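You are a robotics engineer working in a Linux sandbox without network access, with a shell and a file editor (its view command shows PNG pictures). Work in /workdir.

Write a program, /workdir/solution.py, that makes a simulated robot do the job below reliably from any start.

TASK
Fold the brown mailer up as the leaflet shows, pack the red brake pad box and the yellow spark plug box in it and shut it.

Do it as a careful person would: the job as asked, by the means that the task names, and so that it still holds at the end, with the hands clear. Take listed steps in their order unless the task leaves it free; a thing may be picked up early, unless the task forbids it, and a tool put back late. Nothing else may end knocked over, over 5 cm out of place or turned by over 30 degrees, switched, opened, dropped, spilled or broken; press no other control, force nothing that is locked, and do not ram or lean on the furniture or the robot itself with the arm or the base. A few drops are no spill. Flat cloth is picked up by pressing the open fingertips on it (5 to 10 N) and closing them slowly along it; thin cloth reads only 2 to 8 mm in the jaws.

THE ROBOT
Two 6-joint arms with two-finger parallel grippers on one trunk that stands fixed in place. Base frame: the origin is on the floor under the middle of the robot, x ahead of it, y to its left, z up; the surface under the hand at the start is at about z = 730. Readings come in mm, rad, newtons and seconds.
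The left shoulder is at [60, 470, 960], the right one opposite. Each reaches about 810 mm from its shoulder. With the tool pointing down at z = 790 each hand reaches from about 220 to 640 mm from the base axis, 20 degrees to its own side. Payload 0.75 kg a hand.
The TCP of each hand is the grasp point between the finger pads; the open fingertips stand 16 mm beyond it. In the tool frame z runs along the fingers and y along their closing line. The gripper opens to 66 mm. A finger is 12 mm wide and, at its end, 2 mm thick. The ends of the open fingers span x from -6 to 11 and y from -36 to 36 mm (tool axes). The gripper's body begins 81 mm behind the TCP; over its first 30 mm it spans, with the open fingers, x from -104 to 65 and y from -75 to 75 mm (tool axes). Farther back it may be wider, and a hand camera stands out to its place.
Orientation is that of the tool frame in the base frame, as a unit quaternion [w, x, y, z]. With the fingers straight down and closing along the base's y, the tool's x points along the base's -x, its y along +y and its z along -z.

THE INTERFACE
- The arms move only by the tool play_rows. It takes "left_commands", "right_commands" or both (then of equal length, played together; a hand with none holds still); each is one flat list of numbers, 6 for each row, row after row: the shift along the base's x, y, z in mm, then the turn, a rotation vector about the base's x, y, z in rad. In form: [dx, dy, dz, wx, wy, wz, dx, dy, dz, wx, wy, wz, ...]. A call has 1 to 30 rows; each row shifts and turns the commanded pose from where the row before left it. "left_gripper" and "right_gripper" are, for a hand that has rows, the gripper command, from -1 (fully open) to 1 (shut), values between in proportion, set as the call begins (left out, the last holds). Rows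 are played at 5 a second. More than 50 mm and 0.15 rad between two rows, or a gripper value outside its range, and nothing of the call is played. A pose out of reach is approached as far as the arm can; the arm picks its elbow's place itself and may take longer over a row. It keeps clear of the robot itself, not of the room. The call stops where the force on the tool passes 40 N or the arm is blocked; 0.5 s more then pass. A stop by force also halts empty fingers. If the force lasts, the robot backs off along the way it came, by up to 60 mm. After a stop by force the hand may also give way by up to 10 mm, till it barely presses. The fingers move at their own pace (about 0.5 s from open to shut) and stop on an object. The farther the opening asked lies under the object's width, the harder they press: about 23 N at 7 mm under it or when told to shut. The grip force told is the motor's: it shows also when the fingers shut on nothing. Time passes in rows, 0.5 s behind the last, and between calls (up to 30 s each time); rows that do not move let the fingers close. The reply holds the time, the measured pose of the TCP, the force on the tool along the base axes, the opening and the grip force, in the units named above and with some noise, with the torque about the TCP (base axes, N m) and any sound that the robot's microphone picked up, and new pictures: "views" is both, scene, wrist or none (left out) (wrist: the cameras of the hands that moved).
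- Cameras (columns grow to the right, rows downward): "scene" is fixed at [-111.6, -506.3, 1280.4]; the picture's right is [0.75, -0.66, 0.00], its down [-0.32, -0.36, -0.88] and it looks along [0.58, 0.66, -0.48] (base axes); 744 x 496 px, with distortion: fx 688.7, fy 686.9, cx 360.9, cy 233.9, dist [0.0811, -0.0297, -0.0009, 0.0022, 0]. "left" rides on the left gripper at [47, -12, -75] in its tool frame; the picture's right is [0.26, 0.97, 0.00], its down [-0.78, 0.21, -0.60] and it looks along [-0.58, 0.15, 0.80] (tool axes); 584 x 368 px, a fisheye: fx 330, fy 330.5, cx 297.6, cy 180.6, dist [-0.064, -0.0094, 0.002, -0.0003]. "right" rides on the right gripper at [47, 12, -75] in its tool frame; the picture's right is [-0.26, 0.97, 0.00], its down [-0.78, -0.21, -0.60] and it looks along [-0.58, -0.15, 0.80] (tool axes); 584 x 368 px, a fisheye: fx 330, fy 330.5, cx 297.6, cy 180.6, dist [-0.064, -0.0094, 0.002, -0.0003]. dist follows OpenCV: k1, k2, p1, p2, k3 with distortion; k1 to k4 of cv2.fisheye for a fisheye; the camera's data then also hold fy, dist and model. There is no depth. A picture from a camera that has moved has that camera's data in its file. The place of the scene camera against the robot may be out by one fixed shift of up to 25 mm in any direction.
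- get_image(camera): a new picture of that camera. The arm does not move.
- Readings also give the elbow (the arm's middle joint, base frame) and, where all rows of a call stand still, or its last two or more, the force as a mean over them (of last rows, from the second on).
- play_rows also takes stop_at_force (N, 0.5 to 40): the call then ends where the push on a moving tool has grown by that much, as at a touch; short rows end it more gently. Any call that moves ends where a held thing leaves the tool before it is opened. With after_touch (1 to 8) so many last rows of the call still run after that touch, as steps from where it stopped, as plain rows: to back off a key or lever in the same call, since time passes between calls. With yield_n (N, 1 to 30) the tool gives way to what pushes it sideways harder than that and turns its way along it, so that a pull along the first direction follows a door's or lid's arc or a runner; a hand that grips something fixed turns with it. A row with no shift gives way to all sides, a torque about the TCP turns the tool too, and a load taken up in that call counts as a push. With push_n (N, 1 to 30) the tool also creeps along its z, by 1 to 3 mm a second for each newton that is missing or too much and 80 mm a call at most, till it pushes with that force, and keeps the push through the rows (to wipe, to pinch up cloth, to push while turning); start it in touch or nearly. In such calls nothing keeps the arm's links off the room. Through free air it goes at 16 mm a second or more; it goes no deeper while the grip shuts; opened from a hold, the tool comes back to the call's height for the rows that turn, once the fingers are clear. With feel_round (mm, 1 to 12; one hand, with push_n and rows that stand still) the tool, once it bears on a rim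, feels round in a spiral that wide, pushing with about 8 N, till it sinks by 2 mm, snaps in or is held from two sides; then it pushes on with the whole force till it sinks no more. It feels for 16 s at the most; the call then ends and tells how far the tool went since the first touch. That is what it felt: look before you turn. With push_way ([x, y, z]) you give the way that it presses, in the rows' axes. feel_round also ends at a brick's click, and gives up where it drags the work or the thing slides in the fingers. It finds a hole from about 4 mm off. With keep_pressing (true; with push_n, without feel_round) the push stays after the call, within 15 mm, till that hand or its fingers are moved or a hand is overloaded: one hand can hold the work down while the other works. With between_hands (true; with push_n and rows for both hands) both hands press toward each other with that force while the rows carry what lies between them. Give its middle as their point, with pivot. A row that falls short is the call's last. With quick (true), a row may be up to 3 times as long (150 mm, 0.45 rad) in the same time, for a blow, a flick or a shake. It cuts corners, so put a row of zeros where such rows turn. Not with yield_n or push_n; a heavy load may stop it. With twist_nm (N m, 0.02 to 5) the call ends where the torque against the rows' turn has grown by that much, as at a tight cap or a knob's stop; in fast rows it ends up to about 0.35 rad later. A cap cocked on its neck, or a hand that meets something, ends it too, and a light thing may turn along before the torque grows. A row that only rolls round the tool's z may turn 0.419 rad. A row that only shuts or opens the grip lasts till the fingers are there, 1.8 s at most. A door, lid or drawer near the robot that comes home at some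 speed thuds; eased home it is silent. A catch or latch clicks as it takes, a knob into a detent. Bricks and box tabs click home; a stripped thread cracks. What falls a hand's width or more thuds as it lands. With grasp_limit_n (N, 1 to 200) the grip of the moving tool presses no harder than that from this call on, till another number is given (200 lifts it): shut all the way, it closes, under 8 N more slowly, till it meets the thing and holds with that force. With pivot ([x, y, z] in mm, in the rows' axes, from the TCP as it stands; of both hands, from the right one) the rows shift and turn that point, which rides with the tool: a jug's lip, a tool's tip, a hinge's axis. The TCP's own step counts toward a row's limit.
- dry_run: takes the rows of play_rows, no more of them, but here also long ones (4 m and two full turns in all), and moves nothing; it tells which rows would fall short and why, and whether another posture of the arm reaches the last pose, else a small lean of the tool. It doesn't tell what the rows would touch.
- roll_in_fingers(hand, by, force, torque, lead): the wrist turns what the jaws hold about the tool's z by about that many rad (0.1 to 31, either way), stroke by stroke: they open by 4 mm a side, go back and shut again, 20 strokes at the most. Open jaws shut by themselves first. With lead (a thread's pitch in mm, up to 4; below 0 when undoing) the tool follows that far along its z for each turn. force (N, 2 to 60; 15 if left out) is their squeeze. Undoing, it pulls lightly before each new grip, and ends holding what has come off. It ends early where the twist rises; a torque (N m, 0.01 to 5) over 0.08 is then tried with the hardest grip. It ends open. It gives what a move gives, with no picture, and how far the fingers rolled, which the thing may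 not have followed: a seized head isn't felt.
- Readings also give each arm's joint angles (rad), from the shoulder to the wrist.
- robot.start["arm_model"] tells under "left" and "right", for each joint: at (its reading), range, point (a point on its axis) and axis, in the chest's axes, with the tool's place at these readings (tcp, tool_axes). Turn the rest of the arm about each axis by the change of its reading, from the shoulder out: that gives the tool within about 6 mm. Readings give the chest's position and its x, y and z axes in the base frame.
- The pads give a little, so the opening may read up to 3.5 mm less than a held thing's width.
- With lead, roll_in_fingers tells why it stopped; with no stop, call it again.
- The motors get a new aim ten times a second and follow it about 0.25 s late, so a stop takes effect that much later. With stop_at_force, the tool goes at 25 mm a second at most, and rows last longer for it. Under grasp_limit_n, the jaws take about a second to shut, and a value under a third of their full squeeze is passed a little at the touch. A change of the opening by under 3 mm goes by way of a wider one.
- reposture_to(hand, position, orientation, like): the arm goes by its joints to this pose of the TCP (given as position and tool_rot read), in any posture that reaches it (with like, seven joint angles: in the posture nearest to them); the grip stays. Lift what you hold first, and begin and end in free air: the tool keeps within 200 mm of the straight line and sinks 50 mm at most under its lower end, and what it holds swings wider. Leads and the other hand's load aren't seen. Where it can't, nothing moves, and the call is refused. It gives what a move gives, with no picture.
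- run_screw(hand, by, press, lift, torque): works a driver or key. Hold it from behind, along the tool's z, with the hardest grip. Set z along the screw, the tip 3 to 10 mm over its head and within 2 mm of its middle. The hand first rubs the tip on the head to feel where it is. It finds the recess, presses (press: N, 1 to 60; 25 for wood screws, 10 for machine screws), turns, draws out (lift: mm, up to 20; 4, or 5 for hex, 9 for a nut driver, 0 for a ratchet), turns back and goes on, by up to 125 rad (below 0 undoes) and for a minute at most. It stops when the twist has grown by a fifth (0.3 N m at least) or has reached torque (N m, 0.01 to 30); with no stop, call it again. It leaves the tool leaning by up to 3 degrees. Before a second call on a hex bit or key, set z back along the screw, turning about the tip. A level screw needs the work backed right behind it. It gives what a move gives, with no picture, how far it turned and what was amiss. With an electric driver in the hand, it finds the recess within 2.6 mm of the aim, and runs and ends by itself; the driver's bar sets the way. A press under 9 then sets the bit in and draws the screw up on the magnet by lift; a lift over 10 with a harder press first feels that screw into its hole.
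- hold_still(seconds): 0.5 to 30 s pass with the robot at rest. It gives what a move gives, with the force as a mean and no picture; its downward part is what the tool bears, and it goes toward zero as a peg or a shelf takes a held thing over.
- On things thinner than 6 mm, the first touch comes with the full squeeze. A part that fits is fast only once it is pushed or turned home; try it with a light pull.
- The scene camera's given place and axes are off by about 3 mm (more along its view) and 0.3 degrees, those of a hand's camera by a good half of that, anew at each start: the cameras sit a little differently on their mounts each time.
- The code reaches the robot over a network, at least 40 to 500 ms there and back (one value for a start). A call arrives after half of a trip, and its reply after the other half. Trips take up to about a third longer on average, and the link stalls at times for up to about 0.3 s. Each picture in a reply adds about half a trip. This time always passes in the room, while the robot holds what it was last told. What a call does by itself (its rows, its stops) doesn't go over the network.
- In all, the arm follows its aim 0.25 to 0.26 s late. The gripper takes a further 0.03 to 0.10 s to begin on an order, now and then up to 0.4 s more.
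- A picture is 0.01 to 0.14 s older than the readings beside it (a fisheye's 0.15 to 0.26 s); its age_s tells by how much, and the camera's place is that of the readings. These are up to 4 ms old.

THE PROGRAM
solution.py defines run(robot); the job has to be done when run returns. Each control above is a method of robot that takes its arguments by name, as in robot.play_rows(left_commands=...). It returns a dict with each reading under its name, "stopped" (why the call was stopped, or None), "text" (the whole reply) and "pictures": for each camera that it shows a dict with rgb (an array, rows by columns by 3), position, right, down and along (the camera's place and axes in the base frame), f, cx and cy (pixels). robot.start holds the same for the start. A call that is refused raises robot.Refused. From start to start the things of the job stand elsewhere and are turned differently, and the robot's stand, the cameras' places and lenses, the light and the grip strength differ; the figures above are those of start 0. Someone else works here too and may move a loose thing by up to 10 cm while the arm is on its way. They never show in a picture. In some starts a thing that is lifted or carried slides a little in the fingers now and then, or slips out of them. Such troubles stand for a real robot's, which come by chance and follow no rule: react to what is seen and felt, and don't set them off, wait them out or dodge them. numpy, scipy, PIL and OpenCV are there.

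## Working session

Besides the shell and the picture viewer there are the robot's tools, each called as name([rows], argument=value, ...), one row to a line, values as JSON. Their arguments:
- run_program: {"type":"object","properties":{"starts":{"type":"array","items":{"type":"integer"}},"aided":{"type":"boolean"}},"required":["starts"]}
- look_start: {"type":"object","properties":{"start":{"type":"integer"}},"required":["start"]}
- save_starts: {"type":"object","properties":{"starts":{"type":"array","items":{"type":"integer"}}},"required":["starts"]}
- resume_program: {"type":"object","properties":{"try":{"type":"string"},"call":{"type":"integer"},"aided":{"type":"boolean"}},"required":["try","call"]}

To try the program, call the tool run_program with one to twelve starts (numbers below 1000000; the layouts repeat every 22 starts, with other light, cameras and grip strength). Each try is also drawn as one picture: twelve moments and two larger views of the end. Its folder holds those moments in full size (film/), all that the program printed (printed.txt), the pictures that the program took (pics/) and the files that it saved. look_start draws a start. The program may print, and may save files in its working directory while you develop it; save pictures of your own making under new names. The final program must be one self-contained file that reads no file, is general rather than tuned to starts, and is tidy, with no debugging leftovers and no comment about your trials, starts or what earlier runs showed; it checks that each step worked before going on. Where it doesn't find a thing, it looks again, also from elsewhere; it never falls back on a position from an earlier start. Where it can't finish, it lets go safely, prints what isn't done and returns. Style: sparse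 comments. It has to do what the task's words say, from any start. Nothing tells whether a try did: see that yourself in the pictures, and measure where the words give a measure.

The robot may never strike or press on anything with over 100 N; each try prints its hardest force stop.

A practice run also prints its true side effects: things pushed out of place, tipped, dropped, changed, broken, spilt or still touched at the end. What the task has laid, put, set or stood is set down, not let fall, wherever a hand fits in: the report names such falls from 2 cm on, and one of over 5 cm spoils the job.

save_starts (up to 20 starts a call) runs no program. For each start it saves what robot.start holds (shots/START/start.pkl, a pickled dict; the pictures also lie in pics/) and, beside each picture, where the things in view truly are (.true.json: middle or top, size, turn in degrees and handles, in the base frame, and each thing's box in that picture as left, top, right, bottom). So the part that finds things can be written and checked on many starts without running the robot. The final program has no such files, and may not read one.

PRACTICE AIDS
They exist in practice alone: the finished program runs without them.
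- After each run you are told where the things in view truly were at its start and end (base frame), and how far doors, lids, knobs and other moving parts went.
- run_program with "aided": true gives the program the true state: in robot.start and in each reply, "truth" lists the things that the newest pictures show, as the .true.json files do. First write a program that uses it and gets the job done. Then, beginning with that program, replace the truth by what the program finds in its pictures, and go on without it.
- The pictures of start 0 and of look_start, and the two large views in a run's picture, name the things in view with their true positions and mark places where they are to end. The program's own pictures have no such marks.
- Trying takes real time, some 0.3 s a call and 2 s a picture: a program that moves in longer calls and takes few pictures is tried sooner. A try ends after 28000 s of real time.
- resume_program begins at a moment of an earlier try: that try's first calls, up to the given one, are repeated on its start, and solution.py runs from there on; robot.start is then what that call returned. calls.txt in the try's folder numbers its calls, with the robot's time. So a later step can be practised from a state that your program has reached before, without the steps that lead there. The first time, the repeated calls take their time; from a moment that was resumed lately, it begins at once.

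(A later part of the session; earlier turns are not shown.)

```bash
cd /workdir && cat src/base.py src/rig.py
```

```text
import re

import numpy as np
import cv2
from scipy.spatial.transform import Rotation as Rot

HANDS = ('left', 'right')
SIGN = {'left': 1, 'right': -1}
EX, EY, EZ = np.eye(3)


def vec(*a):
    return np.array(a, float)


def unit(v):
    return np.asarray(v, float) / np.linalg.norm(v)


def rot(v):
    return Rot.from_rotvec(v).as_matrix()


def rotvec(R):
    return Rot.from_matrix(R).as_rotvec()


def pose(R, p):
    T = np.eye(4)
    T[:3, :3], T[:3, 3] = R, p
    return T


def inv(T):
    return pose(T[:3, :3].T, -T[:3, :3].T @ T[:3, 3])


def apply(T, P):
    return np.asarray(P, float) @ T[:3, :3].T + T[:3, 3]


def axes(z, x):
    """Tool orientation with the fingers along z and the camera side nearest to x."""
    z = unit(z)
    x = unit(x - np.dot(x, z) * z)
    return np.stack([x, np.cross(z, x), z], 1)


def blend(A, B, t):
    return pose(rot(t * rotvec(B[:3, :3] @ A[:3, :3].T)) @ A[:3, :3], A[:3, 3] + t * (B[:3, 3] - A[:3, 3]))


def read_pose(reply, hand):
    w, x, y, z = reply[hand + '_tool_rot']
    return pose(Rot.from_quat([x, y, z, w]).as_matrix(), reply[hand + '_position'])


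UPPER, FORE, TOOL, BEND = 305.9, 300.0, 199.7, 0.1974
LIMITS = vec((-3.05, 3.05), (-1.81, 1.22), (0.035, 3.1), (-3.05, 3.05), (-1.83, 2.19), (-3.05, 3.05))


def shoulder(hand):
    return vec(60, 470 * SIGN[hand], 960)


def joints_for(hand, T):
    """Joint angles for a tool pose and the reach that is left over (mm)."""
    s = SIGN[hand]
    w = T[:3, 3] - TOOL * T[:3, 2] - shoulder(hand)
    az, r, d = np.arctan2(w[1], w[0]), np.hypot(w[0], w[1]), np.linalg.norm(w)
    spare = UPPER + FORE - d
    d = min(d, UPPER + FORE - 1e-3)
    up = np.arctan2(r, w[2]) - np.arccos(np.clip((UPPER ** 2 + d * d - FORE ** 2) / (2 * UPPER * d), -1, 1))
    fore = np.arctan2(r - UPPER * np.sin(up), w[2] - UPPER * np.cos(up)) % (2 * np.pi)
    L = (rot(az * EZ) @ rot(fore * EY)).T @ T[:3, :3]
    a, b, c = Rot.from_matrix(L).as_euler('ZYZ')
    return vec(-s * az, up - BEND, fore - up + BEND, -s * a, b, -s * c), spare


def pose_for(hand, q):
    s = SIGN[hand]
    Rz, up, fore = rot(-s * q[0] * EZ), q[1] + BEND, q[1] + q[2]
    wrist = shoulder(hand) + Rz @ vec(UPPER * np.sin(up) + FORE * np.sin(fore), 0, UPPER * np.cos(up) + FORE * np.cos(fore))
    R = Rz @ Rot.from_euler('YZY', (fore, -s * q[3], q[4])).as_matrix() @ rot(-s * q[5] * EZ)
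    return pose(R, wrist + TOOL * R[:, 2])


def jacobian(hand, q, point):
    """How a point that rides with the tool moves with each joint (mm per rad)."""
    s = SIGN[hand]
    Rz, root = rot(-s * q[0] * EZ), shoulder(hand)
    elbow = root + UPPER * Rz @ rot((q[1] + BEND) * EY) @ EZ
    fore = Rz @ rot((q[1] + q[2]) * EY) @ EZ
    wrist, bend = elbow + FORE * fore, rot(-s * q[3] * fore) @ Rz @ EY
    ways = (-s * EZ, Rz @ EY, Rz @ EY, -s * fore, bend, -s * rot(q[4] * bend) @ fore)
    return np.cross(ways, point - np.array([root, root, elbow, wrist, wrist, wrist])).T


def twist(x):
    """A small pose from a shift (mm) and a turn (in mm at a 200 mm lever)."""
    return pose(rot(np.asarray(x[3:6]) / 200), x[:3])


def untwist(T):
    return np.r_[T[:3, 3], 200 * rotvec(T[:3, :3])]


class ArmModel:
    """Maps the pose that an arm reads to where its tool truly is: joint offsets, stand and camera mount."""
    PRIOR = np.r_[[6] * 6, 3, 3, 3, 1.5, 1.5, 1.5, 2, 2, 2, 0.7, 0.7, 0.7]
    CENTRE = pose(np.eye(3), (330, 0, 780))

    def __init__(self, hand):
        self.hand, self.x = hand, np.zeros(18)

    def stand(self, x):
        return self.CENTRE @ twist(x[6:12]) @ inv(self.CENTRE)

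    def true(self, T, x=None):
        x = self.x if x is None else x
        q = joints_for(self.hand, T)[0]
        return self.stand(x) @ pose_for(self.hand, q + x[:6] / 200) @ inv(pose_for(self.hand, q)) @ T

    def read(self, T):
        T = inv(self.stand(self.x)) @ T
        q = joints_for(self.hand, T)[0]
        return pose_for(self.hand, q - self.x[:6] / 200) @ inv(pose_for(self.hand, q)) @ T

    def camera(self, T, C, x=None):
        x = self.x if x is None else x
        return self.true(T, x) @ inv(T) @ C @ twist(x[12:])


TIP = pose(np.eye(3), (2.5, 0, 16))
PLAY = vec(2.8, 11.5, 6.5, 3.2, 3.1, 3.3) / 1000
GIVE = vec(0, 3.3, 1.0, 0, 10, 0) / 1000
STIFF = vec(43, 265, 227, 10, 37, 10.4) * 1000


def sag(hand, q):
    """How far gravity pulls each joint from its aim."""
    elbow = UPPER * np.sin(q[1] + BEND)
    fore = FORE * np.sin(q[1] + q[2])
    out = 80 * (np.sin(q[1] + q[2]) * np.cos(q[4]) + np.cos(q[1] + q[2]) * np.sin(q[4]) * np.cos(q[3]))
    wrist = 80 * (np.cos(q[1] + q[2]) * np.sin(q[4]) + np.sin(q[1] + q[2]) * np.cos(q[4]) * np.cos(q[3]))
    return GIVE * 9.81e-3 * vec(0, 2.1 * elbow + 1.3 * fore + 0.9 * out, 1.3 * fore + 0.9 * out, 0, 0.9 * wrist, 0)


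class Hand:
    """One arm. Poses are those of the point midway between the fingertips, as it truly stands."""

    def __init__(self, name, reply):
        self.name, self.sign, self.model = name, SIGN[name], ArmModel(name)
        self.slack, self.grip = np.zeros(6), -1.0
        self.take(reply)
        self.cmd = self.drive(self.reading)
        self.aim, self.goal = self.now, self.reading

    def take(self, reply):
        self.reading = read_pose(reply, self.name)
        self.opening = reply[self.name + '_opening']
        self.force = vec(*reply[self.name + '_contact_force'])

    @property
    def now(self):
        return self.model.true(self.reading) @ TIP

    def drive(self, T):
        q = joints_for(self.name, T)[0]
        return pose_for(self.name, q + PLAY * self.slack - sag(self.name, q)) @ inv(pose_for(self.name, q)) @ T

    def row(self, G):
        T = self.model.read(G @ inv(TIP))
        step = joints_for(self.name, T)[0] - joints_for(self.name, self.goal)[0]
        self.slack = np.clip(self.slack + step / 0.0012, -1, 1)
        A, B = self.cmd, self.drive(T)
        self.cmd = line(A, B, 49, 0.148)[0]
        self.aim, self.goal = G, T
        return np.r_[self.cmd[:3, 3] - A[:3, 3], rotvec(self.cmd[:3, :3] @ A[:3, :3].T)]

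    def pressing(self, G, force):
        """The aim that makes the soft joints press with this force when the tips stand at G."""
        q = joints_for(self.name, self.model.read(G @ inv(TIP)))[0]
        T = pose_for(self.name, q)
        give = jacobian(self.name, q, (T @ TIP)[:3, 3]).T @ force / STIFF
        return G @ inv(T @ TIP) @ pose_for(self.name, q + give) @ TIP

    def trim(self):
        """In free air, what is left between aim and reading is an error in the tracked command."""
        self.cmd = self.drive(self.reading)
        self.goal = self.reading

    def settle(self):
        self.slack[:] = 0
        self.trim()
        self.aim = self.now


def line(A, B, step=30, turn=0.11):
    n = max(np.linalg.norm(B[:3, 3] - A[:3, 3]) / step, np.linalg.norm(rotvec(B[:3, :3] @ A[:3, :3].T)) / turn)
    n = max(1, int(np.ceil(n - 1e-6)))
    return [blend(A, B, (i + 1) / n) for i in range(n)]


def swing(hand, A, B, step=40, turn=0.13):
    """A straight path on which the tool turns the way that its wrist can follow."""
    a, b = (joints_for(hand.name, T @ inv(TIP))[0] for T in (A, B))
    for n in range(1, 200):
        path = [pose(pose_for(hand.name, a + t * (b - a))[:3, :3], A[:3, 3] + t * (B[:3, 3] - A[:3, 3])) for t in np.linspace(0, 1, n + 1)]
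        if all(len(line(P, Q, step, turn)) == 1 for P, Q in zip(path, path[1:])):
            return path[1:-1] + [B]


def through(A, points, step=30, turn=0.11):
    path = []
    for B in points:
        path += line(A, B, step, turn)
        A = B
    return path


def moved(T, d):
    return pose(T[:3, :3], T[:3, 3] + d)


class Rig:
    def __init__(self, robot):
        self.robot, self.reply = robot, robot.start
        self.left, self.right = self.hands = [Hand(h, robot.start) for h in HANDS]

    def play(self, paths, grips=None, free=(), still=0, views='none', **options):
        """Plays the paths together and tells whether they ran through. Hands named in free end clear of everything."""
        n = max(len(p) for p in paths.values()) + still
        rest = {hand: path + path[-1:] * (n - len(path)) for hand, path in paths.items()}
        for hand, grip in (grips or {}).items():
            hand.grip = grip
        while n:
            args = {}
            for hand, path in rest.items():
                args[hand.name + '_commands'] = [float(x) for G in path[:30] for x in hand.row(G)]
                args[hand.name + '_gripper'] = float(hand.grip)
            self.take(self.robot.play_rows(**args, views=views if n <= 30 else 'none', **options))
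            stop, played = self.reply['stopped'] or '', min(n, 30)
            if stop or any('out of reach' in key for key in self.reply):
                rest = {hand: rest.get(hand, [hand.aim] * n) for hand in self.hands}
                for hand in self.hands if stop else paths:
                    hand.settle()
                if 'left the tool' not in stop:
                    self.noted(paths)
                    return False
                played = min(n - 1, int(re.search(r'\d+', stop).group()))
            self.noted(paths)
            n -= played
            rest = {hand: path[played:] for hand, path in rest.items()}
        for hand in free:
            hand.trim()
        return True

    def take(self, reply):
        self.reply = reply
        for hand in self.hands:
            hand.take(reply)

    def noted(self, paths):
        pass

    def go(self, hand, *points, step=30, turn=0.11, grip=None, free=False, **options):
        return self.play({hand: through(hand.aim, points, step, turn)}, None if grip is None else {hand: grip}, [hand] * free, **options)
```

```bash
cd /workdir && cat src/mailer.py src/debug.py src/steps.py src/exp.py; cat mk.sh lg.sh
```

```text
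TABLE, CARD = 730, 3.0
WALL_U, EAR_V, SIDE_V, TOP_V, INNER_V, LID_U, WING_V, TUCK_U = 51.5, 90, 93.4, 151.5, 158, 109.5, 81.3, 209.1


def mirrored(half):
    return half + [(u, -v) for u, v in half[::-1]]


def make_panels():
    """name: (parent, point on the crease, way from the crease across the panel, outline in the flat blank)."""
    ear = [(54, 90), (54, 133), (58, 137), (92, 137), (107, 111), (107.5, 90)]
    panels = {
        'floor': (None, None, None, mirrored([(-WALL_U, SIDE_V), (WALL_U, SIDE_V)])),
        'front': ('floor', (-WALL_U, 0), (-1, 0), mirrored([(-100, 3), (-103, 8), (-LID_U, 10), (-LID_U, EAR_V), (-WALL_U, EAR_V)])),
        'back': ('floor', (WALL_U, 0), (1, 0), mirrored([(WALL_U, EAR_V), (LID_U, EAR_V)])),
        'lid': ('back', (LID_U, 0), (1, 0), mirrored([(LID_U, 82.5), (TUCK_U, 82.5)])),
        'tuck': ('lid', (TUCK_U, 0), (1, 0), mirrored([(TUCK_U, 77.5), (244, 77.5), (253, 75), (259.5, 68.5), (262, 59.5)]))}
    for side, s in SIGN.items():
        for name, parent, v, outline in (
                ('front ear', 'front', EAR_V, [(-u, v) for u, v in ear[::-1]]),
                ('back ear', 'back', EAR_V, ear),
                ('outer', 'floor', SIDE_V, [(-52, SIDE_V), (-52, TOP_V), (52, TOP_V), (52, SIDE_V)]),
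                ('top', side + ' outer', TOP_V, [(-49, TOP_V), (-48.5, INNER_V), (48.5, INNER_V), (49, TOP_V)]),
                ('inner', side + ' top', INNER_V, [(-48.5, INNER_V), (-46, 214.5), (-9, 214.5), (-8, 217.5), (8, 217.5), (9, 214.5), (46, 214.5), (48.5, INNER_V)]),
                ('wing', 'lid', WING_V, [(112, WING_V), (112, 88), (116, 99), (124, 110), (138, 122), (155, 131.5), (185.5, 131.5), (203.4, WING_V)])):
            panels[side + ' ' + name] = (parent, (0, s * v), (0, s), [(a, s * b) for a, b in outline[::s]])
    return panels


PANELS = make_panels()
CREASES = list(PANELS)[1:]


def panel_poses(angles):
    """Takes points of the flat blank to the floor's frame, for crease angles in degrees."""
    poses = {'floor': np.eye(4)}
    for name in CREASES:
        parent, point, way, _ = PANELS[name]
        R, p = rot(np.radians(angles.get(name, 0)) * vec(way[1], -way[0], 0)), vec(*point, CARD / 2)
        poses[name] = poses[parent] @ pose(R, p - R @ p)
    return poses


import pickle, json, os, sys, copy
np.set_printoptions(precision=1, suppress=True, linewidth=200)
LOG = open('log.txt', 'w')
def say(*a): print(*a, file=LOG, flush=True)
SHORT = {'front wall':'F','back wall':'B','left front ear':'lfe','right front ear':'rfe','left back ear':'lbe','right back ear':'rbe','left outer wall':'lo','right outer wall':'ro','left wall top':'lt','right wall top':'rt','left inner wall':'li','right inner wall':'ri','lid':'lid','left lid wing':'lw','right lid wing':'rw','tuck flap':'tuck'}
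def truth_dict(r):
    return {SHORT[t['name'][13:]]: t['now'] for t in r.get('truth', []) if 'now' in t and t['name'][13:] in SHORT}
def truth_pose(r):
    T = {t['name']: t for t in r.get('truth', [])}
    if 'brown mailer' not in T: return None
    m = T['brown mailer']; A, B = [(0, 0)], [m['centre'][:2]]
    PP = panel_poses({LONG[k]: v for k, v in truth_dict(r).items()})
    for k, t in T.items():
        n = LONG.get(SHORT.get(k[13:]))
        if n and all(p == 'floor' or 'brown mailer ' + FULL[p] in T for p in chain(n)):
            A.append(apply(PP[n], (*PIVOT[n], 1.5))[:2]); B.append(t['pivot'][:2])
    from scipy.optimize import least_squares
    a0 = np.radians(m['yaw'] + 90); A, B = np.array(A), np.array(B)
    def res(x): return np.r_[np.ravel(A @ rot(EZ * x[2])[:2, :2].T + x[:2] - B), (x[2] - a0) * 57]
    x = least_squares(res, [*m['centre'][:2], a0], loss='soft_l1').x
    return pose(rot(EZ * x[2]), (*x[:2], 730))
LONG = dict(F='front', B='back', lid='lid', tuck='tuck', **{s[0] + k: s + ' ' + v for s in HANDS for k, v in dict(fe='front ear', be='back ear', o='outer', t='top', i='inner', w='wing').items()})
FULL = {LONG[v]: k for k, v in SHORT.items()}
def chain(n): return [] if n == 'floor' else [PANELS[n][0]] + chain(PANELS[n][0])
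PIVOT = {n: PANELS[n][1] for n in CREASES}
for s_ in HANDS:
    PIVOT[s_ + ' front ear'] = (-80.7, 90 * SIGN[s_]); PIVOT[s_ + ' back ear'] = (80.7, 90 * SIGN[s_]); PIVOT[s_ + ' wing'] = (158, WING_V * SIGN[s_])
LAST = {}
def truth_line(r):
    out = ['M%d,%d,%d %d t%d' % (*t['centre'], t['yaw'] + 90, t['tilt']) for t in r.get('truth', []) if t['name'] == 'brown mailer']
    if out == LAST.get('M'): out = []
    elif out: LAST['M'] = out
    return ' '.join(out + ['%s=%.0f' % kv for kv in sorted(truth_dict(r).items()) if abs(kv[1] - LAST.get(kv[0], 0)) > .9 and not LAST.update([kv])])
class DebugRig(Rig):
    def __init__(self, robot, s=None, state=None):
        super().__init__(robot)
        self.log, self.tag, self.M = [robot.start], '', truth_pose(robot.start)
        if state:
            r = pickle.load(open('/workdir/runs/%s/log.pkl' % state[0], 'rb'))[state[1]]
            self.log = [None] * state[1] + [r]
            for h in self.hands:
                h.__dict__.update({k: v for k, v in r['hands'][h.name].items() if k != 'x'}); h.model.x = r['hands'][h.name]['x']
            self.M = r['M']
        elif s is not None:
            X = pickle.load(open('/workdir/tmp/cal_%d.pkl' % s, 'rb'))
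            for h in self.hands: h.model.x = X[h.name]; h.aim = h.now
        for h in self.hands:
            if not hasattr(h, 'sent'): h.sent = h.reading
        still = robot.hold_still
        def hold_still(**k):
            self.reply = still(**k)
            for h in self.hands: h.take(self.reply)
            (lambda: self.noted([h for h in self.hands if h.now[2, 3] < 900]))()
        robot.hold_still = hold_still
        inner = Hand.row
        def row(h, G):
            r = inner(h, G); h.sent = pose(rot(r[3:]) @ h.sent[:3, :3], h.sent[:3, 3] + r[:3]); return r
        Hand.row = row
    def noted(self, paths):
        r = dict(self.reply); self.log.append(r)
        for c, p in r['pictures'].items(): cv2.imwrite('c%d_%s.png' % (len(self.log) - 1, c), p['rgb'][:, :, ::-1])
        Mt = truth_pose(r)
        r['hands'] = {h.name: dict({k: copy.deepcopy(v) for k, v in h.__dict__.items() if k != 'model'}, x=h.model.x.copy()) for h in self.hands}
        r['M'] = self.M; r['job'] = (self.job.M, dict(self.job.angles))
        Mi = inv(self.M if Mt is None else Mt)
        s = ' | '.join('%s %s d%s F%s o%.0f g%.0f' % (h.name[0], self.tip(h, Mi), ((Mi @ h.now)[:3, 3] - (Mi @ h.aim)[:3, 3]).round().astype(int), (h.force @ self.M[:3, :3]).round().astype(int), h.opening, r[h.name + '_gripper_force']) for h in paths)
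        extra = [(k[:5] + ':' + str(r[k]))[:110] for k in r if 'reach' in k or 'sound' in k or 'hear' in k]
        f = sys._getframe(2)
        while f.f_code.co_name in ('go', 'play', 'travel', 'sync'): f = f.f_back
        if getattr(self, 'quiet', 0) and not r['stopped'] and not extra: return
        say(len(self.log) - 1, f.f_code.co_name, ' '.join(s.split()), (r['stopped'] or '')[:75], *extra, truth_line(r))
    def tip(self, h, Mi):
        k = getattr(h, 'watch', 0)
        return apply(Mi @ h.now, (0, k * (h.opening / 2 + .5), 0))
    def sync(self, views=None):
        if views: self.play({self.left: [self.left.aim]}, views=views)
        M = truth_pose(self.reply)
        if M is not None: self.M = M
    def at(self, p, z, x):
        return self.M @ pose(axes(vec(*z), vec(*x)), p)
    def save(self):
        pickle.dump(self.log, open('log.pkl', 'wb'))
class Debug:
    def item(self, name):
        from_ = [r for r in self.rig.log[::-1] if r] if not OFFLINE else [{'truth': truth(int(sys.argv[1])).values()}]
        t = [t for r in from_ for t in r.get('truth', []) if t['name'].startswith(name)][0]
        return flat(*t['centre'][:2], t['yaw'] + 90)
    def look(self, views='both'):
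        rig = self.rig
        if not OFFLINE:
            rig.sync(views); self.M = rig.M
            self.angles.update({LONG[k]: v for k, v in truth_dict(rig.reply).items()})
OFFLINE = False
def run(robot):
    rig = DebugRig(robot, START, STATE)
    job = type('J', (Debug, Job), {})(rig); job.M = rig.M; rig.job = job
    if STATE: job.M, job.angles = rig.log[-1]['job']
    try: script(job)
    finally: rig.save()


def grip_for(opening):
    return 1 - opening / 33


def lean(u, v):
    """The way up the fingers, leaning by these angles (degrees) toward u and v."""
    return unit((np.tan(np.radians(u)), np.tan(np.radians(v)), 1))


def heading(degrees):
    return rot(np.radians(degrees) * EZ) @ EX


def flat(x, y, yaw):
    return pose(rot(np.radians(yaw) * EZ), (x, y, TABLE))


def level(M, point):
    """The frame on the table that agrees with M in heading and in where the point lies."""
    yaw = np.degrees(np.arctan2(M[1, 0] - M[0, 1], M[0, 0] + M[1, 1]))
    return flat(*(apply(M, point) - apply(flat(0, 0, yaw), point))[:2], yaw)


def ramp(x, a, b):
    return float(np.clip((x - a) / (b - a), 0, 1))


def on_panel(name, point, angles):
    return apply(panel_poses(angles)[name], point)


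def finger(tip, shaft, other, opening, flip):
    """The pose that puts one fingertip at tip; the other finger lies toward other."""
    z = -unit(shaft)
    y = unit(other - np.dot(other, z) * z)
    return pose(np.stack([np.cross(flip * y, z), flip * y, z], 1), tip + y * (opening / 2 + 0.5))


def across(s, w, z, tilt, opening=0, camera=1):
    """A pose at the side wall with the inner fingertip w out from the middle, leaning outward by tilt."""
    return finger(vec(0, s * w, z), lean(-13 if camera > 0 else -5, s * tilt), s * EY, opening, -s * camera)


def tool(tip, shaft, camera):
    return pose(axes(-unit(shaft), camera), tip)


def resting(point, toward, tilt, flip):
    """Both fingertips on the card, the hand leaning toward a heading; flip 1 has the camera on the lower side."""
    t = np.radians(tilt)
    return tool((*point, CARD + 4.5 * np.sin(t)), np.sin(t) * heading(toward) + np.cos(t) * EZ, flip * heading(toward))


def backed(T, d):
    return moved(T, -d * T[:3, 2])


class Job:
    def __init__(self, rig):
        self.rig, self.L, self.R = rig, rig.left, rig.right
        self.M, self.angles = None, {}

    def at(self, hand, T, force=(0, 0, 0)):
        return hand.pressing(self.M @ T, self.M[:3, :3] @ force)

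    def travel(self, hand, *points, opening=None):
        path, A = [], hand.aim
        for B in points:
            path += swing(hand, A, B)
            A = B
        return self.rig.play({hand: path}, None if opening is None else {hand: grip_for(opening)}, free=[hand])

    def park(self, hand):
        T = tool((310, 60 + 270 * hand.sign, TABLE + 200), EZ, heading(180 - 45 * hand.sign))
        self.travel(hand, pose(hand.aim[:3, :3], (*hand.aim[:2, 3], max(hand.aim[2, 3], TABLE + 110))), T)

    def press(self, hand, T, force, opening=60):
        T = hand.rest = self.M @ T
        self.travel(hand, moved(T, 110 * EZ), moved(T, 25 * EZ), opening=opening)
        self.rig.go(hand, moved(T, 7 * EZ), step=8, free=True)
        return self.rig.go(hand, T, hand.pressing(T, -force * EZ), step=4)

    def unpress(self, hand):
        self.rig.go(hand, hand.rest, moved(hand.rest, 10 * EZ), step=5)
        self.rig.go(hand, moved(hand.rest, 110 * EZ), free=True)

    def drag(self, hand, T, shift):
        """Slides the blank under two fingertips."""
        self.press(hand, T, 8)
        A, hand.rest = hand.rest, moved(hand.rest, shift)
        path = [hand.pressing(P, 4.5 * unit(shift) - 8 * EZ) for P in [A] + line(A, hand.rest, 10)]
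        self.rig.go(hand, *path, hand.pressing(hand.rest, -8 * EZ), step=12)
        self.M = moved(self.M, shift)
        self.unpress(hand)

    def overhang(self):
        for _ in range(4):
            short = self.edge + 16 - apply(self.M, (84, 116, 0))[1]
            if short < 9:
                break
            self.drag(self.L, resting((35, 60), 0, 0, -1), short * EY)
            self.look()

    def lift_wall(self, wall, goal):
        """Pinches the wall's left ear where it overhangs the table, lays the blank at goal and creases the wall."""
        L, s, ear = self.L, 1 if wall == 'back' else -1, 'left %s ear' % wall
        grasp = pose(axes(-heading(90 - 15 * s), s * EX), (85 * s, 119, CARD / 2))
        at = lambda M, a: M @ panel_poses({wall: a, ear: np.interp(a, (30, 110, 150), (14, 0, -18))})[ear] @ grasp
        T = moved(at(self.M, 0), -5 * EZ)
        self.travel(L, moved(T, vec(0, 70, 90)), moved(T, 55 * EY), opening=44)
        self.rig.go(L, T, step=12, free=True)
        self.rig.go(L, T, grip=1, still=5)
        path = [at(self.M, a) for a in (6, 12, 18)] + [at(M, 22) for M in line(self.M, goal, 12, 0.06)]
        self.rig.go(L, *path)
        self.M = goal
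        self.rig.go(L, *[at(goal, a) for a in np.arange(30, 121, 6)], views='both')
        self.rig.go(L, *[at(goal, a) for a in np.linspace(124, 151, 7)], views='both')
        self.rig.robot.hold_still(seconds=12)
        self.rig.go(L, *[at(goal, a) for a in np.linspace(145, 90, 10)])
        self.rig.go(L, L.aim, grip=grip_for(30), still=3)
        self.rig.go(L, backed(L.aim, 50), free=True, views='both')
        self.angles[wall] = 88

    def hold(self, hand, tilt, w=40):
        """Pinches the front wall from above, leaning to the hand's own side."""
        s = hand.sign
        hand.grasp = tool((-WALL_U, s * w, 38), lean(0, s * tilt), s * EY)
        T = self.M @ hand.grasp
        self.travel(hand, moved(backed(T, 60), 60 * EZ), backed(T, 45), opening=36)
        self.rig.go(hand, T, step=10, free=True)
        self.rig.go(hand, T, grip=1, still=5)

    def hold_back(self, hand):
        """Pinches the root of the lid from the side and stands the back wall upright."""
        s = hand.sign
        at = lambda a: panel_poses({'back': a})['lid'] @ tool((120, s * 72, CARD / 2), heading(70 * s), -EX)
        T, hand.grasp = self.M @ at(self.angles['back']), at(93)
        self.travel(hand, moved(backed(T, 95), 30 * EZ), backed(T, 95), opening=40)
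        self.rig.go(hand, T, step=12, free=True)
        self.rig.go(hand, T, grip=1, still=5)
        self.rig.go(hand, self.M @ hand.grasp, step=4)
        self.angles['back'] = 90

    def bear(self, hand, force=9):
        T = self.M @ hand.grasp
        self.rig.go(hand, hand.pressing(T, -force * EZ), step=3)
        if force:
            self.M = level(hand.now @ inv(hand.grasp), hand.grasp[:3, 3])

    def let_go(self, hand):
        self.bear(hand, 2)
        self.rig.go(hand, hand.aim, grip=grip_for(24), still=3)
        self.rig.go(hand, backed(hand.aim, 50), moved(backed(hand.aim, 70), 50 * EZ), free=True)

    def carry(self, hand, goal):
        self.rig.go(hand, *[moved(M @ hand.grasp, 2 * EZ) for M in line(self.M, goal, 12, 0.05)], goal @ hand.grasp)
        self.M = goal

    def fold_ear(self, hand, wall):
        s, k, ear = hand.sign, 1 if wall == 'back' else -1, '%s %s ear' % (hand.name, wall)

        def at(a, rho=37, off=5):
            tip = on_panel(ear, (k * (WALL_U + 27), s * (EAR_V + rho), -off), {wall: 87 - 3 * k, ear: a})
            return self.M @ tool(tip, lean(-k * np.interp(a, (20, 120), (-10, 10 + 17 * k)), s * 54), k * EX)
        first = at(0, 35, 22)
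        self.travel(hand, moved(backed(first, 60), 30 * EZ), backed(first, 40), opening=0)
        self.rig.go(hand, first, step=15, free=True)
        self.rig.go(hand, *[at(a, 37 - 5 * ramp(a, 90, 140)) for a in np.linspace(0, 140, 13)], views='both')
        self.rig.robot.hold_still(seconds=8)
        self.angles[ear] = 80
        self.rig.go(hand, *[at(a) for a in (120, 100, 80)], backed(at(70), 70), free=True)

    def hold_side(self, hand):
        s = hand.sign
        hand.grasp = tool((0, s * 90, 38), lean(-12, 0), EX)
        T = self.M @ hand.grasp
        self.travel(hand, backed(T, 110), backed(T, 45), opening=44)
        self.rig.go(hand, T, step=10, free=True)
        self.rig.go(hand, T, grip=1, still=5)

    def raise_flap(self, hand, holder, goal):
        """The holder tips the box so that a finger gets under the side flap and stands it up."""
        s = hand.sign

        def under(a, tilt, rho=102):
            c, n = np.cos(np.radians(a)), np.sin(np.radians(a))
            return across(s, SIDE_V + rho * c + 3 * n, CARD / 2 + rho * n - 3 * c, tilt, camera=-1)

        def tilted(a):
            R, p = rot(np.radians(a) * s * EX), vec(0, -s * 95, 0)
            return self.M @ pose(R, p - R @ p + a / 3 * EZ)

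        def both(frames, poses, **options):
            return self.rig.play({holder: [M @ holder.grasp for M in frames], hand: [M @ T for M, T in zip(frames, poses)]}, **options)
        self.rig.go(holder, *[tilted(a) @ holder.grasp for a in np.linspace(2, 13, 6)])
        first = tilted(13) @ under(-18, 58, 112)
        self.travel(hand, moved(first, self.M[:3, :3] @ (0, s * 45, 80)), moved(first, self.M[:3, :3] @ (0, s * 35, 10)), opening=0)
        self.rig.go(hand, first, step=12, free=True)
        t = np.linspace(0, 1, 9)[1:]
        both([tilted(13 - 13 * x) for x in t], [under(-18 + 48 * x, 58 - 13 * x, 112 - 10 * x) for x in t])
        self.bear(holder)
        self.rig.go(hand, *[self.M @ under(a, 45) for a in np.linspace(36, 90, 10)])
        self.angles[hand.name + ' outer'] = 90
        if goal is not self.M:
            self.bear(holder, 0)
            frames, self.M = line(self.M, goal, 12, 0.05), goal
            both(frames, [under(90, 45)] * len(frames))
            self.bear(holder)

    def roll_in(self, hand):
        """One fingertip rolls the inner wall down while the other finger keeps the outer wall upright."""
        s, side, go = hand.sign, hand.name, self.rig.go
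        at = lambda *a: self.M @ across(s, *a)

        def over(b, tilt, opening):
            c, n = np.cos(np.radians(b)), np.sin(np.radians(b))
            return at(91 - 36 * n + 5 * c, 61 + 36 * c + 4 * n, tilt, opening)
        self.rig.play({hand: swing(hand, hand.aim, over(0, 20, 0))}, free=[hand])
        go(hand, over(10, 20, 28), grip=grip_for(28), step=8)
        go(hand, over(20, 20, 56), grip=grip_for(56), step=8)
        go(hand, *[over(b, 20, 56) for b in np.linspace(30, 100, 8)])
        self.angles.update({side + ' top': 90, side + ' inner': 90})
        for w, z, tilt, opening in ((53, 48, 13, 44), (55, 37, 8, 37), (60, 26, 4, 31), (65, 17, 0, 26), (68, 12, 0, 23)):
            go(hand, at(w, z, tilt, opening), step=4, grip=grip_for(opening), still=1)
        go(hand, at(83, 15, 0, 9), grip=1, still=5)
        go(hand, hand.aim, grip=1, grasp_limit_n=8, still=4)
        go(hand, hand.pressing(at(85, 2, 0, 9), -17 * EZ), step=2, still=1)
        go(hand, moved(hand.now, -2 * EZ), grip=grip_for(26), grasp_limit_n=200, still=3)
        go(hand, backed(hand.aim, 70), free=True)

    def seat(self, hand):
        """Presses the top of a side wall with the back of a finger, so that the tab clicks home."""
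        T = self.M @ across(hand.sign, 76, 60, 50, camera=-1)
        self.travel(hand, moved(T, 22 * EZ), opening=0)
        self.rig.go(hand, T, hand.pressing(T, -14 * EZ), step=3, still=2)
        self.rig.go(hand, T, moved(T, 30 * EZ), step=10, free=True)

    def pack(self, item, place, width, spot, roll):
        """Takes a small box by its long sides and sets it down at a spot (u, v, heading) on the mailer's floor."""
        R, go = self.R, self.rig.go
        grasp = tool((0, 0, 9), lean(27, 0), EX)

        def cost(G):
            q, spare = joints_for('right', G @ inv(TIP))
            return max(0, 55 - spare) + 20 * max(0, abs(q[5]) - 2.2) + 40 * max(0, 0.35 - q[4])
        ways = [(place @ pose(rot(turn * EZ) @ rot(np.radians(a) * EX), (0, 0, 0)) @ grasp, abs(a)) for turn in (0, np.pi) for a in range(-12, 13, 4)]
        T = min(ways, key=lambda w: cost(w[0]) + w[1])[0]
        T = pose(T[:3, :3], place[:3, 3] + 9 * EZ)
        self.travel(R, moved(backed(T, 50), 60 * EZ), moved(T, 40 * EZ), opening=min(66, width + 24))
        go(R, T, step=10, free=True)
        go(R, T, grip=1, grasp_limit_n=14, still=7)
        go(R, moved(T, 130 * EZ), step=20)
        goal = self.M @ pose(rot(np.radians(spot[2]) * EZ) @ rot(np.radians(roll) * EX), (*spot[:2], CARD + width / 2 * abs(np.sin(np.radians(roll))))) @ grasp
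        over = moved(goal, self.M[:3, :3] @ (-22, 6, 80))
        self.travel(R, moved(over, 45 * EZ), over)
        go(R, moved(goal, self.M[:3, :3] @ (0, 6, 30)), moved(goal, self.M[:3, :3] @ (0, 6, 6)), step=10, free=True)
        go(R, goal, step=3)
        go(R, goal, grip=grip_for(width + 6), grasp_limit_n=200, still=3)
        go(R, moved(goal, 30 * EZ), over, moved(over, 45 * EZ), step=12, free=True)

    def hold_tuck(self, hand):
        s = hand.sign
        hand.grasp = tool((TUCK_U + 22, s * 66, CARD / 2), heading(100 * s), EX)
        T = self.M @ panel_poses(self.angles)['tuck'] @ hand.grasp
        self.travel(hand, moved(backed(T, 70), -40 * EX), backed(T, 45), opening=44)
        self.rig.go(hand, T, step=12, free=True)
        self.rig.go(hand, T, grip=1, still=5)

    def free_tuck(self, hand):
        self.rig.go(hand, hand.aim, grip=grip_for(30), still=3)
        self.rig.go(hand, backed(hand.aim, 70), free=True)

    def fold_wing(self, hand):
        s, wing = hand.sign, hand.name + ' wing'

        def at(a, rho=37, off=5):
            tip = on_panel(wing, (170, s * (WING_V + rho), -off), {**self.angles, wing: a})
            return self.M @ tool(tip, lean(-np.interp(a, (20, 120), (-15, 35)), s * 58), -EX)
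        first = at(0, 35, 24)
        self.travel(hand, moved(backed(first, 70), -70 * EX), backed(first, 70), opening=0)
        self.rig.go(hand, first, step=15, free=True)
        self.rig.go(hand, *[at(a) for a in np.linspace(0, 90, 8)])
        self.rig.go(hand, *[at(a) for a in np.linspace(100, 148, 6)], views='both')
        self.rig.robot.hold_still(seconds=12)
        self.angles[wing] = 82
        self.rig.go(hand, *[at(a) for a in (120, 100, 80)], backed(at(70), 70), free=True)

    def shut(self):
        L, R, go = self.L, self.R, self.rig.go
        at = lambda lid, tuck: self.M @ panel_poses({'back': 88, 'lid': lid, 'tuck': tuck})['tuck'] @ L.grasp
        go(L, *[at(0, a) for a in np.linspace(8, 96, 12)], views='both')
        for a in (15, 22, 30, 40, 50, 60, 68, 74):
            go(L, at(a, np.interp(a, (40, 55, 66, 74), (96, 108, 106, 98))), step=6, still=1)


START, STATE = 4, ('048_start4', 154)
def script(j):
    L, R = j.L, j.R
    j.pack('red', j.item('red'), 46, (4, -43, 180), 8)
    j.look()
    j.pack('yellow', j.item('yellow'), 24, (-8, 27, -90), 8)
    j.look()
    j.park(R); j.hold_tuck(R)
    j.fold_wing(L)
    j.free_tuck(R)
    j.look()
    j.hold_tuck(L)
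    j.fold_wing(R)
    j.shut()
    j.look()
cd /workdir; cat src/base.py src/rig.py src/mailer.py src/debug.py src/steps.py src/exp.py > solution.py
cd /workdir; d=$(ls -d runs/* | tail -1); date +%T; echo $d; tail -n +${1:-1} $d/log.txt | sed 's/ F\[[^]]*\]//g; s/\.[0-9]*\([] ]\)/\1/g; s/\[ */[/g; s/ g0 / /'
```

```bash
cd /workdir && cat tmp/off.py tmp/chk.py dev.py mont.py
```

```text
# offline run of script(): ideal tracking, reports reach / limits / keep-out / hand-hand trouble
import sys,os; os.chdir('/workdir/tmp')
exec(open('/workdir/tmp/chk.py').read())
exec(open('/workdir/solution.py').read().replace('class Hand:','class Hand:',1))
from dev import start
OFFLINE=True
PANELCHECK=[a for a in sys.argv[2:]]; VERB='v' in PANELCHECK
class Off(Rig):
    def play(self,paths,grips=None,free=(),still=0,views='none',**o):
        for h,g in (grips or {}).items(): h.grip=g
        f=sys._getframe(1)
        while f.f_code.co_name in('go','travel'): f=f.f_back
        name=f.f_code.co_name+':%d<'%f.f_lineno+f.f_back.f_code.co_name; worst=self.W.setdefault(name if VERB else name.split(':')[0]+'<%d'%f.f_back.f_lineno,{})
        def note(k,v,lim):
            if v<lim and v<worst.get(k,1e9): worst[k]=v
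        n=max(len(p) for p in paths.values()); self.t+=(n+still)*.2+.8
        for i in range(n):
            for h,p in paths.items():
                h.aim=p[min(i,len(p)-1)]; h.reading=h.goal=h.aim@inv(TIP); h.opening=33*(1-h.grip)
                q,sp=joints_for(h.name,h.reading); ('q' in PANELCHECK and i==len(p)-1) and print(name,h.name[0],np.degrees(q).round()); note(h.name[0]+' reach',sp,10)
                lim=np.minimum(q-LIMITS[:,0],LIMITS[:,1]-q); note(h.name[0]+' limit%d'%(lim.argmin()+1),lim.min()*57,6); note(h.name[0]+' wrist',q[4]*57,15)
                for k,v in parts(h.name,h.opening).items():
                    W=apply(h.aim,cloud(h.name,h.opening)[k][0]); note(h.name[0]+' base '+k,np.maximum(W[:,0]-179,W[:,2]-838).min(),8)
                    if k[0]!='f': note(h.name[0]+' table '+k,np.maximum(W[:,2]-730,W[:,1]-self.job.edge).min(),15)
            if (i%3==0 or i==n-1) and np.linalg.norm(self.left.aim[:3,3]-self.right.aim[:3,3])<330:
                Tl,Tr=self.left.aim,self.right.aim
                for k,c in cloud('left',self.left.opening).items():
                    for k2,c2 in cloud('right',self.right.opening).items():
                        note('hands %s/%s'%(k,k2),max(sdist(apply(inv(Tr)@Tl,c[0]),c2),sdist(apply(inv(Tl)@Tr,c2[0]),c)),20)
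            if (i%2==0 or i==n-1) and not name.startswith(('drag','carry','lift_wall')):
                PP=panel_poses(self.job.angles)
                for h in paths:
                    for k,c in cloud(h.name,h.opening).items():
                        if k[0]=='f' and k not in PANELCHECK: continue
                        for pn in PANELS: note('%s %s/%s'%(h.name[0],k,pn.replace(' ','_')),sdist(apply(inv(h.aim)@self.job.M@PP[pn],PC[pn]),c)-1.5,5 if k[0]!='f' else -1)
        return True
class Fake:
    def __init__(s,k): s.start=start(k)
    def hold_still(s,seconds): pass
k=int(sys.argv[1]); rig=Off(Fake(k)); rig.t=0; rig.W={}
job=type('J',(Debug,Job),{})(rig); job.M=layout(k); rig.job=job
if STATE and 'r' in PANELCHECK:
    r=pickle.load(open('/workdir/runs/%s/log.pkl'%STATE[0],'rb'))[STATE[1]]; job.M,job.angles=r['job']; job.edge=303
    for h in rig.hands: h.__dict__.update({k:v for k,v in r['hands'][h.name].items() if k!='x'})
script(job)
for n,w in rig.W.items():
    if w: print(n,' '.join('[%s %d]'%kv for kv in w.items()))
print('time %d'%rig.t)
import sys; sys.path.insert(0,'/workdir')
for f in ('base','rig','mailer'): exec(open('/workdir/src/%s.py'%f).read())
from dev import truth
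from scipy.spatial import cKDTree, ConvexHull
np.set_printoptions(precision=0,suppress=True,linewidth=200)
def boxpts(x,y,z): return np.array([(a,b,c) for a in x for b in y for c in z],float)
def parts(hand,o):
    s=SIGN[hand]; P={}
    for k in(1,-1):
        P['f%+d'%k]=np.vstack([boxpts((-2,7),(k*o/2,k*(o/2+2)),(16,)),boxpts((-23,21),(k*(o/2+2),k*(o/2+23)),(-35,)),boxpts((-29,25),(k*(o/2+3),k*(o/2+23)),(-50,-75))])
    P['rail']=boxpts((-38,28),(-75,75),(-75,-105)); P['eye']=boxpts((28,65),(-12*s-17,-12*s+17),(-72,-100))
    P['d405']=boxpts((-120,-60),(-23,23),(-95,-140)); P['mount']=boxpts((-60,-30),(-23,23),(-105,-140)); P['motor']=boxpts((-32,32),(-36,36),(-105,-235))
    return {k:v-vec(2.5,0,16) for k,v in P.items()}
_c={}
def cloud(hand,o):
    key=(hand,round(o))
    if key not in _c:
        out={}; rng=np.random.default_rng(0)
        for k,v in parts(hand,round(o)).items():
            h=ConvexHull(v); pts=[v]
            for t in h.simplices:
                a,b,c=v[t]; n=int(max(np.linalg.norm(b-a),np.linalg.norm(c-a),np.linalg.norm(c-b))/5)+1
                pts+= [np.array([a+(b-a)*i/n+(c-a)*j/n for i in range(n+1) for j in range(n+1-i)])]
            out[k]=(np.unique(np.vstack(pts).round(0),axis=0),h.equations)
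        _c[key]=out
    return _c[key]
def panel_cloud(name):
    poly=np.array(PANELS[name][3],np.float32); lo,hi=poly.min(0),poly.max(0)
    g=[(u,v,1.5) for u in np.arange(lo[0],hi[0]+.1,3) for v in np.arange(lo[1],hi[1]+.1,3) if cv2.pointPolygonTest(poly,(float(u),float(v)),False)>=0]
    for a,b in zip(poly,np.roll(poly,1,0)): g+=[(*(a+(b-a)*t),1.5) for t in np.linspace(0,1,int(np.linalg.norm(b-a)/3)+2)]
    return np.array(g)
PC={n:panel_cloud(n) for n in PANELS}
def sdist(P,cl):
    pts,eq=cl; d=(P@eq[:,:3].T+eq[:,3]).max(1); return d.min()
def check(M,angles,hands,near=8,tag=''):
    """hands: {name:(T world, opening)}"""
    out=[]; PP=panel_poses(angles)
    for h,(T,o) in hands.items():
        q,spare=joints_for(h,T@inv(TIP)); cl=cloud(h,o); s='%s reach%d'%(h[0],spare)
        lim=np.minimum(q-LIMITS[:,0],LIMITS[:,1]-q)
        s+=' q4,5,6=%.1f,%.1f,%.1f'%tuple(q[3:])
        if lim.min()<.15: s+=' LIMIT%d'%(lim.argmin()+1)
        for k,c in cl.items():
            W=apply(T,c[0]); ko=np.maximum(W[:,0]-179,W[:,2]-838).min()
            if ko<near+4: s+=' base:%s%d'%(k,ko)
            z=W[:,2].min()-730
            if k[0]!='f' and z<25: s+=' table:%s%d'%(k,z)
            for n in PANELS:
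                d=sdist(apply(inv(T)@M@PP[n],PC[n]),c)-1.5
                if d<(near if k[0]!='f' else 1): s+=' %s/%s=%d'%(k,n.replace(' ','_'),d)
        out.append(s)
    if len(hands)==2:
        (Tl,ol),(Tr,orr)=hands['left'],hands['right']; best=(1e9,)
        for k,c in cloud('left',ol).items():
            for k2,c2 in cloud('right',orr).items():
                d=max(sdist(apply(inv(Tr)@Tl,c[0]),c2),sdist(apply(inv(Tl)@Tr,c2[0]),c)); best=min(best,(d,k,k2))
        if best[0]<40: out.append('hands %d %s/%s'%best)
    print(tag,' | '.join(out))
def frame(x,y,yaw): return pose(rot(EZ*np.radians(yaw)),(x,y,730))
def layout(s):
    m=truth(s)['brown mailer']; return frame(*m['centre'][:2],m['yaw']+90)
def tool(p,shaft,x): return pose(axes(-vec(*shaft),vec(*x)),p)
import numpy as np, cv2, json, pickle, glob, os
from scipy.spatial.transform import Rotation as Rot
def loadpic(path):
    c=json.load(open(path+'.json')); c['rgb']=cv2.imread(path+'.png')[:,:,::-1].copy(); return c
def camRt(c):
    R=np.array([c['right'],c['down'],c['along']],float).T
    u,_,vt=np.linalg.svd(R); return u@vt,np.array(c['position'],float)
def projc(c,Q):
    Q=np.asarray(Q,float); d=c['dist']
    if c['model']=='fisheye':
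        r=np.hypot(Q[...,0],Q[...,1])+1e-9; th=np.arctan2(r,Q[...,2]); t2=th*th
        s=th*(1+t2*(d[0]+t2*(d[1]+t2*(d[2]+t2*d[3]))))/r
        x,y=Q[...,0]*s,Q[...,1]*s
    else:
        a,b=Q[...,0]/Q[...,2],Q[...,1]/Q[...,2]; r2=a*a+b*b
        k=1+r2*(d[0]+r2*(d[1]+r2*d[4]))
        x=a*k+2*d[2]*a*b+d[3]*(r2+2*a*a); y=b*k+d[2]*(r2+2*b*b)+2*d[3]*a*b
    return np.stack([c['f']*x+c['cx'],c['fy']*y+c['cy']],-1)
def proj(c,P,Rt=None):
    R,t=Rt or camRt(c); return projc(c,(np.asarray(P,float)-t)@R)
def truth(s):
    T={}
    for c in ['scene','left','right']:
        for t in json.load(open(f'/workdir/shots/{s}/pics/000_{c}.true.json'))['things']: T[t['name']]=t
    return T
def start(s): return pickle.load(open(f'/workdir/shots/{s}/start.pkl','rb'))
def ortho(c,ctr,yaw,z,ur=(-130,280),vr=(-240,240),s=3,Rt=None):
    u=np.arange(ur[1],ur[0],-1/s); v=np.arange(vr[1],vr[0],-1/s)
    V,U=np.meshgrid(v,u); a=np.radians(yaw+90)
    P=np.stack([ctr[0]+U*np.cos(a)-V*np.sin(a),ctr[1]+U*np.sin(a)+V*np.cos(a),np.full_like(U,z)],-1)
    m=proj(c,P,Rt).astype(np.float32)
    return cv2.remap(c['rgb'],m[...,0],m[...,1],cv2.INTER_CUBIC)[:,:,::-1].copy()
import sys,cv2,glob,numpy as np,os
# mont.py RUN scale cols names...   (hand pictures are turned upright)
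d=sorted(glob.glob('/workdir/runs/'+sys.argv[1]+'*'))[-1] if sys.argv[1]!='-' else sorted(glob.glob('/workdir/runs/*'))[-1]
sc=float(sys.argv[2]); cols=int(sys.argv[3]); ims=[]
for n in sys.argv[4:]:
    crop=None
    if ':' in n: n,c=n.split(':'); crop=[int(v) for v in c.split(',')]
    for f in sorted(glob.glob(d+'/pics/'+n+'*.png') or glob.glob(d+'/'+n+'*.png')):
        im=cv2.imread(f)
        if crop: im=im[crop[1]:crop[3],crop[0]:crop[2]]
        W=int(584*sc); im=cv2.resize(im,(W,int(W*im.shape[0]/im.shape[1])),interpolation=cv2.INTER_CUBIC if W>im.shape[1] else cv2.INTER_AREA)
        im=(255*(im/255.)**.8).astype(np.uint8)
        cv2.putText(im,os.path.basename(f)[:-4],(5,15),0,.5,(0,255,255)); ims.append(im)
rows=[]
for i in range(0,len(ims),cols):
    r=ims[i:i+cols]; H=max(x.shape[0] for x in r)
    r=[np.pad(x,((0,H-x.shape[0]),(0,0),(0,0))) for x in r]+[np.zeros((H,W,3),np.uint8)]*(cols-len(r))
    rows.append(np.hstack(r))
cv2.imwrite('/workdir/tmp/a.png',np.vstack(rows))
```

```bash
cd /workdir && sh lg.sh | head -20; ls runs/049_start4 runs/049_start4/film runs/048_start4 | head -60
```

```text
21:20:21
runs/049_start4
155 pack r [173 -158 54] d[-2 4 6] o66  M378,33,731 -3 t0 B=87 lfe=89 lid=-1 lt=91 rfe=89 ri=98 ro=90 rt=81 rw=-1
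156 pack r [177 -164 10] d[3 -2 2] o66  
157 pack r [174 -161 8] d[0 1 0] o46 g11  
158 pack r [170 -162 130 ] d[-4 -1 -9] o46 g13  
159 pack r [121 -146 101] d[-4 1 7] o46 g13  M336,192,732 -36 t0 F=84 li=88 lid=1 lo=90 rw=1
160 pack r [176 -141 13 ] d[3 0 -8] o46 g13  M374,221,731 -51 t0
161 pack r [178 -146 9] d[1 -1 -5] o46 g12  
162 pack r [178 -145 12] d[1 0 -3] o52  
163 pack r [159 -160 135 ] d[1 -2 -5] o52  
164 look l [-127 19 196] d[-3 1 -4] o0 g24  tuck=-1
165 pack r [461 -177 51] d[0 3 2] o48  
166 pack r [462 -180 11] d[2 -1 3] o48  
167 pack r [461 -176 9] d[0 3 0] o24 g13  
168 pack r [458 -181 133] d[-3 -2 -5] o24 g13  
169 pack r [149 -48 141] d[0 0 0] o24 g13  right:row 9 (row 9: joint 2 at its end (1 is at the shoulder); short by 10 mm and 0 rad) 
170 pack r [148 -47 138 ] d[0 0 0] o24 g12  right:row 1 (row 1: joint 2 at its end (1 is at the shoulder); short by 8 mm and 0 rad) 
171 pack r [136 -46 134 ] d[0 0 0] o24 g13  right:row 4 (row 4: joint 2 at its end (1 is at the shoulder); short by 5 mm and 0 rad) M374,222,731 -51 t0 lbe=89 tuck=1
172 pack r [134 -45 134] d[0 0 0] o30  right:row 1 (row 1: joint 2 at its end (1 is at the shoulder); short by 30 mm and 0 rad) heard:thud M375,222,731 -51 t0 lid=3
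runs/048_start4:
c119_left.png
c119_scene.png
c154_left.png
c154_scene.png
calls.txt
film
film.png
log.pkl
log.txt
pics
printed.txt
solution.py

runs/049_start4:
c164_left.png
c164_scene.png
c174_left.png
c174_scene.png
c182_left.png
c182_scene.png
c187_left.png
c187_scene.png
c194_right.png
c194_scene.png
c197_left.png
c197_scene.png
c206_left.png
c206_scene.png
calls.txt
film
film.png
log.pkl
log.txt
pics
printed.txt
solution.py

runs/049_start4/film:
00_299s.png
01_320s.png
02_357s.png
03_378s.png
04_399s.png
05_444s.png
06_445s.png
07_479s.png
08_499s.png
09_515s.png
10_545s.png
11_545s.png
```

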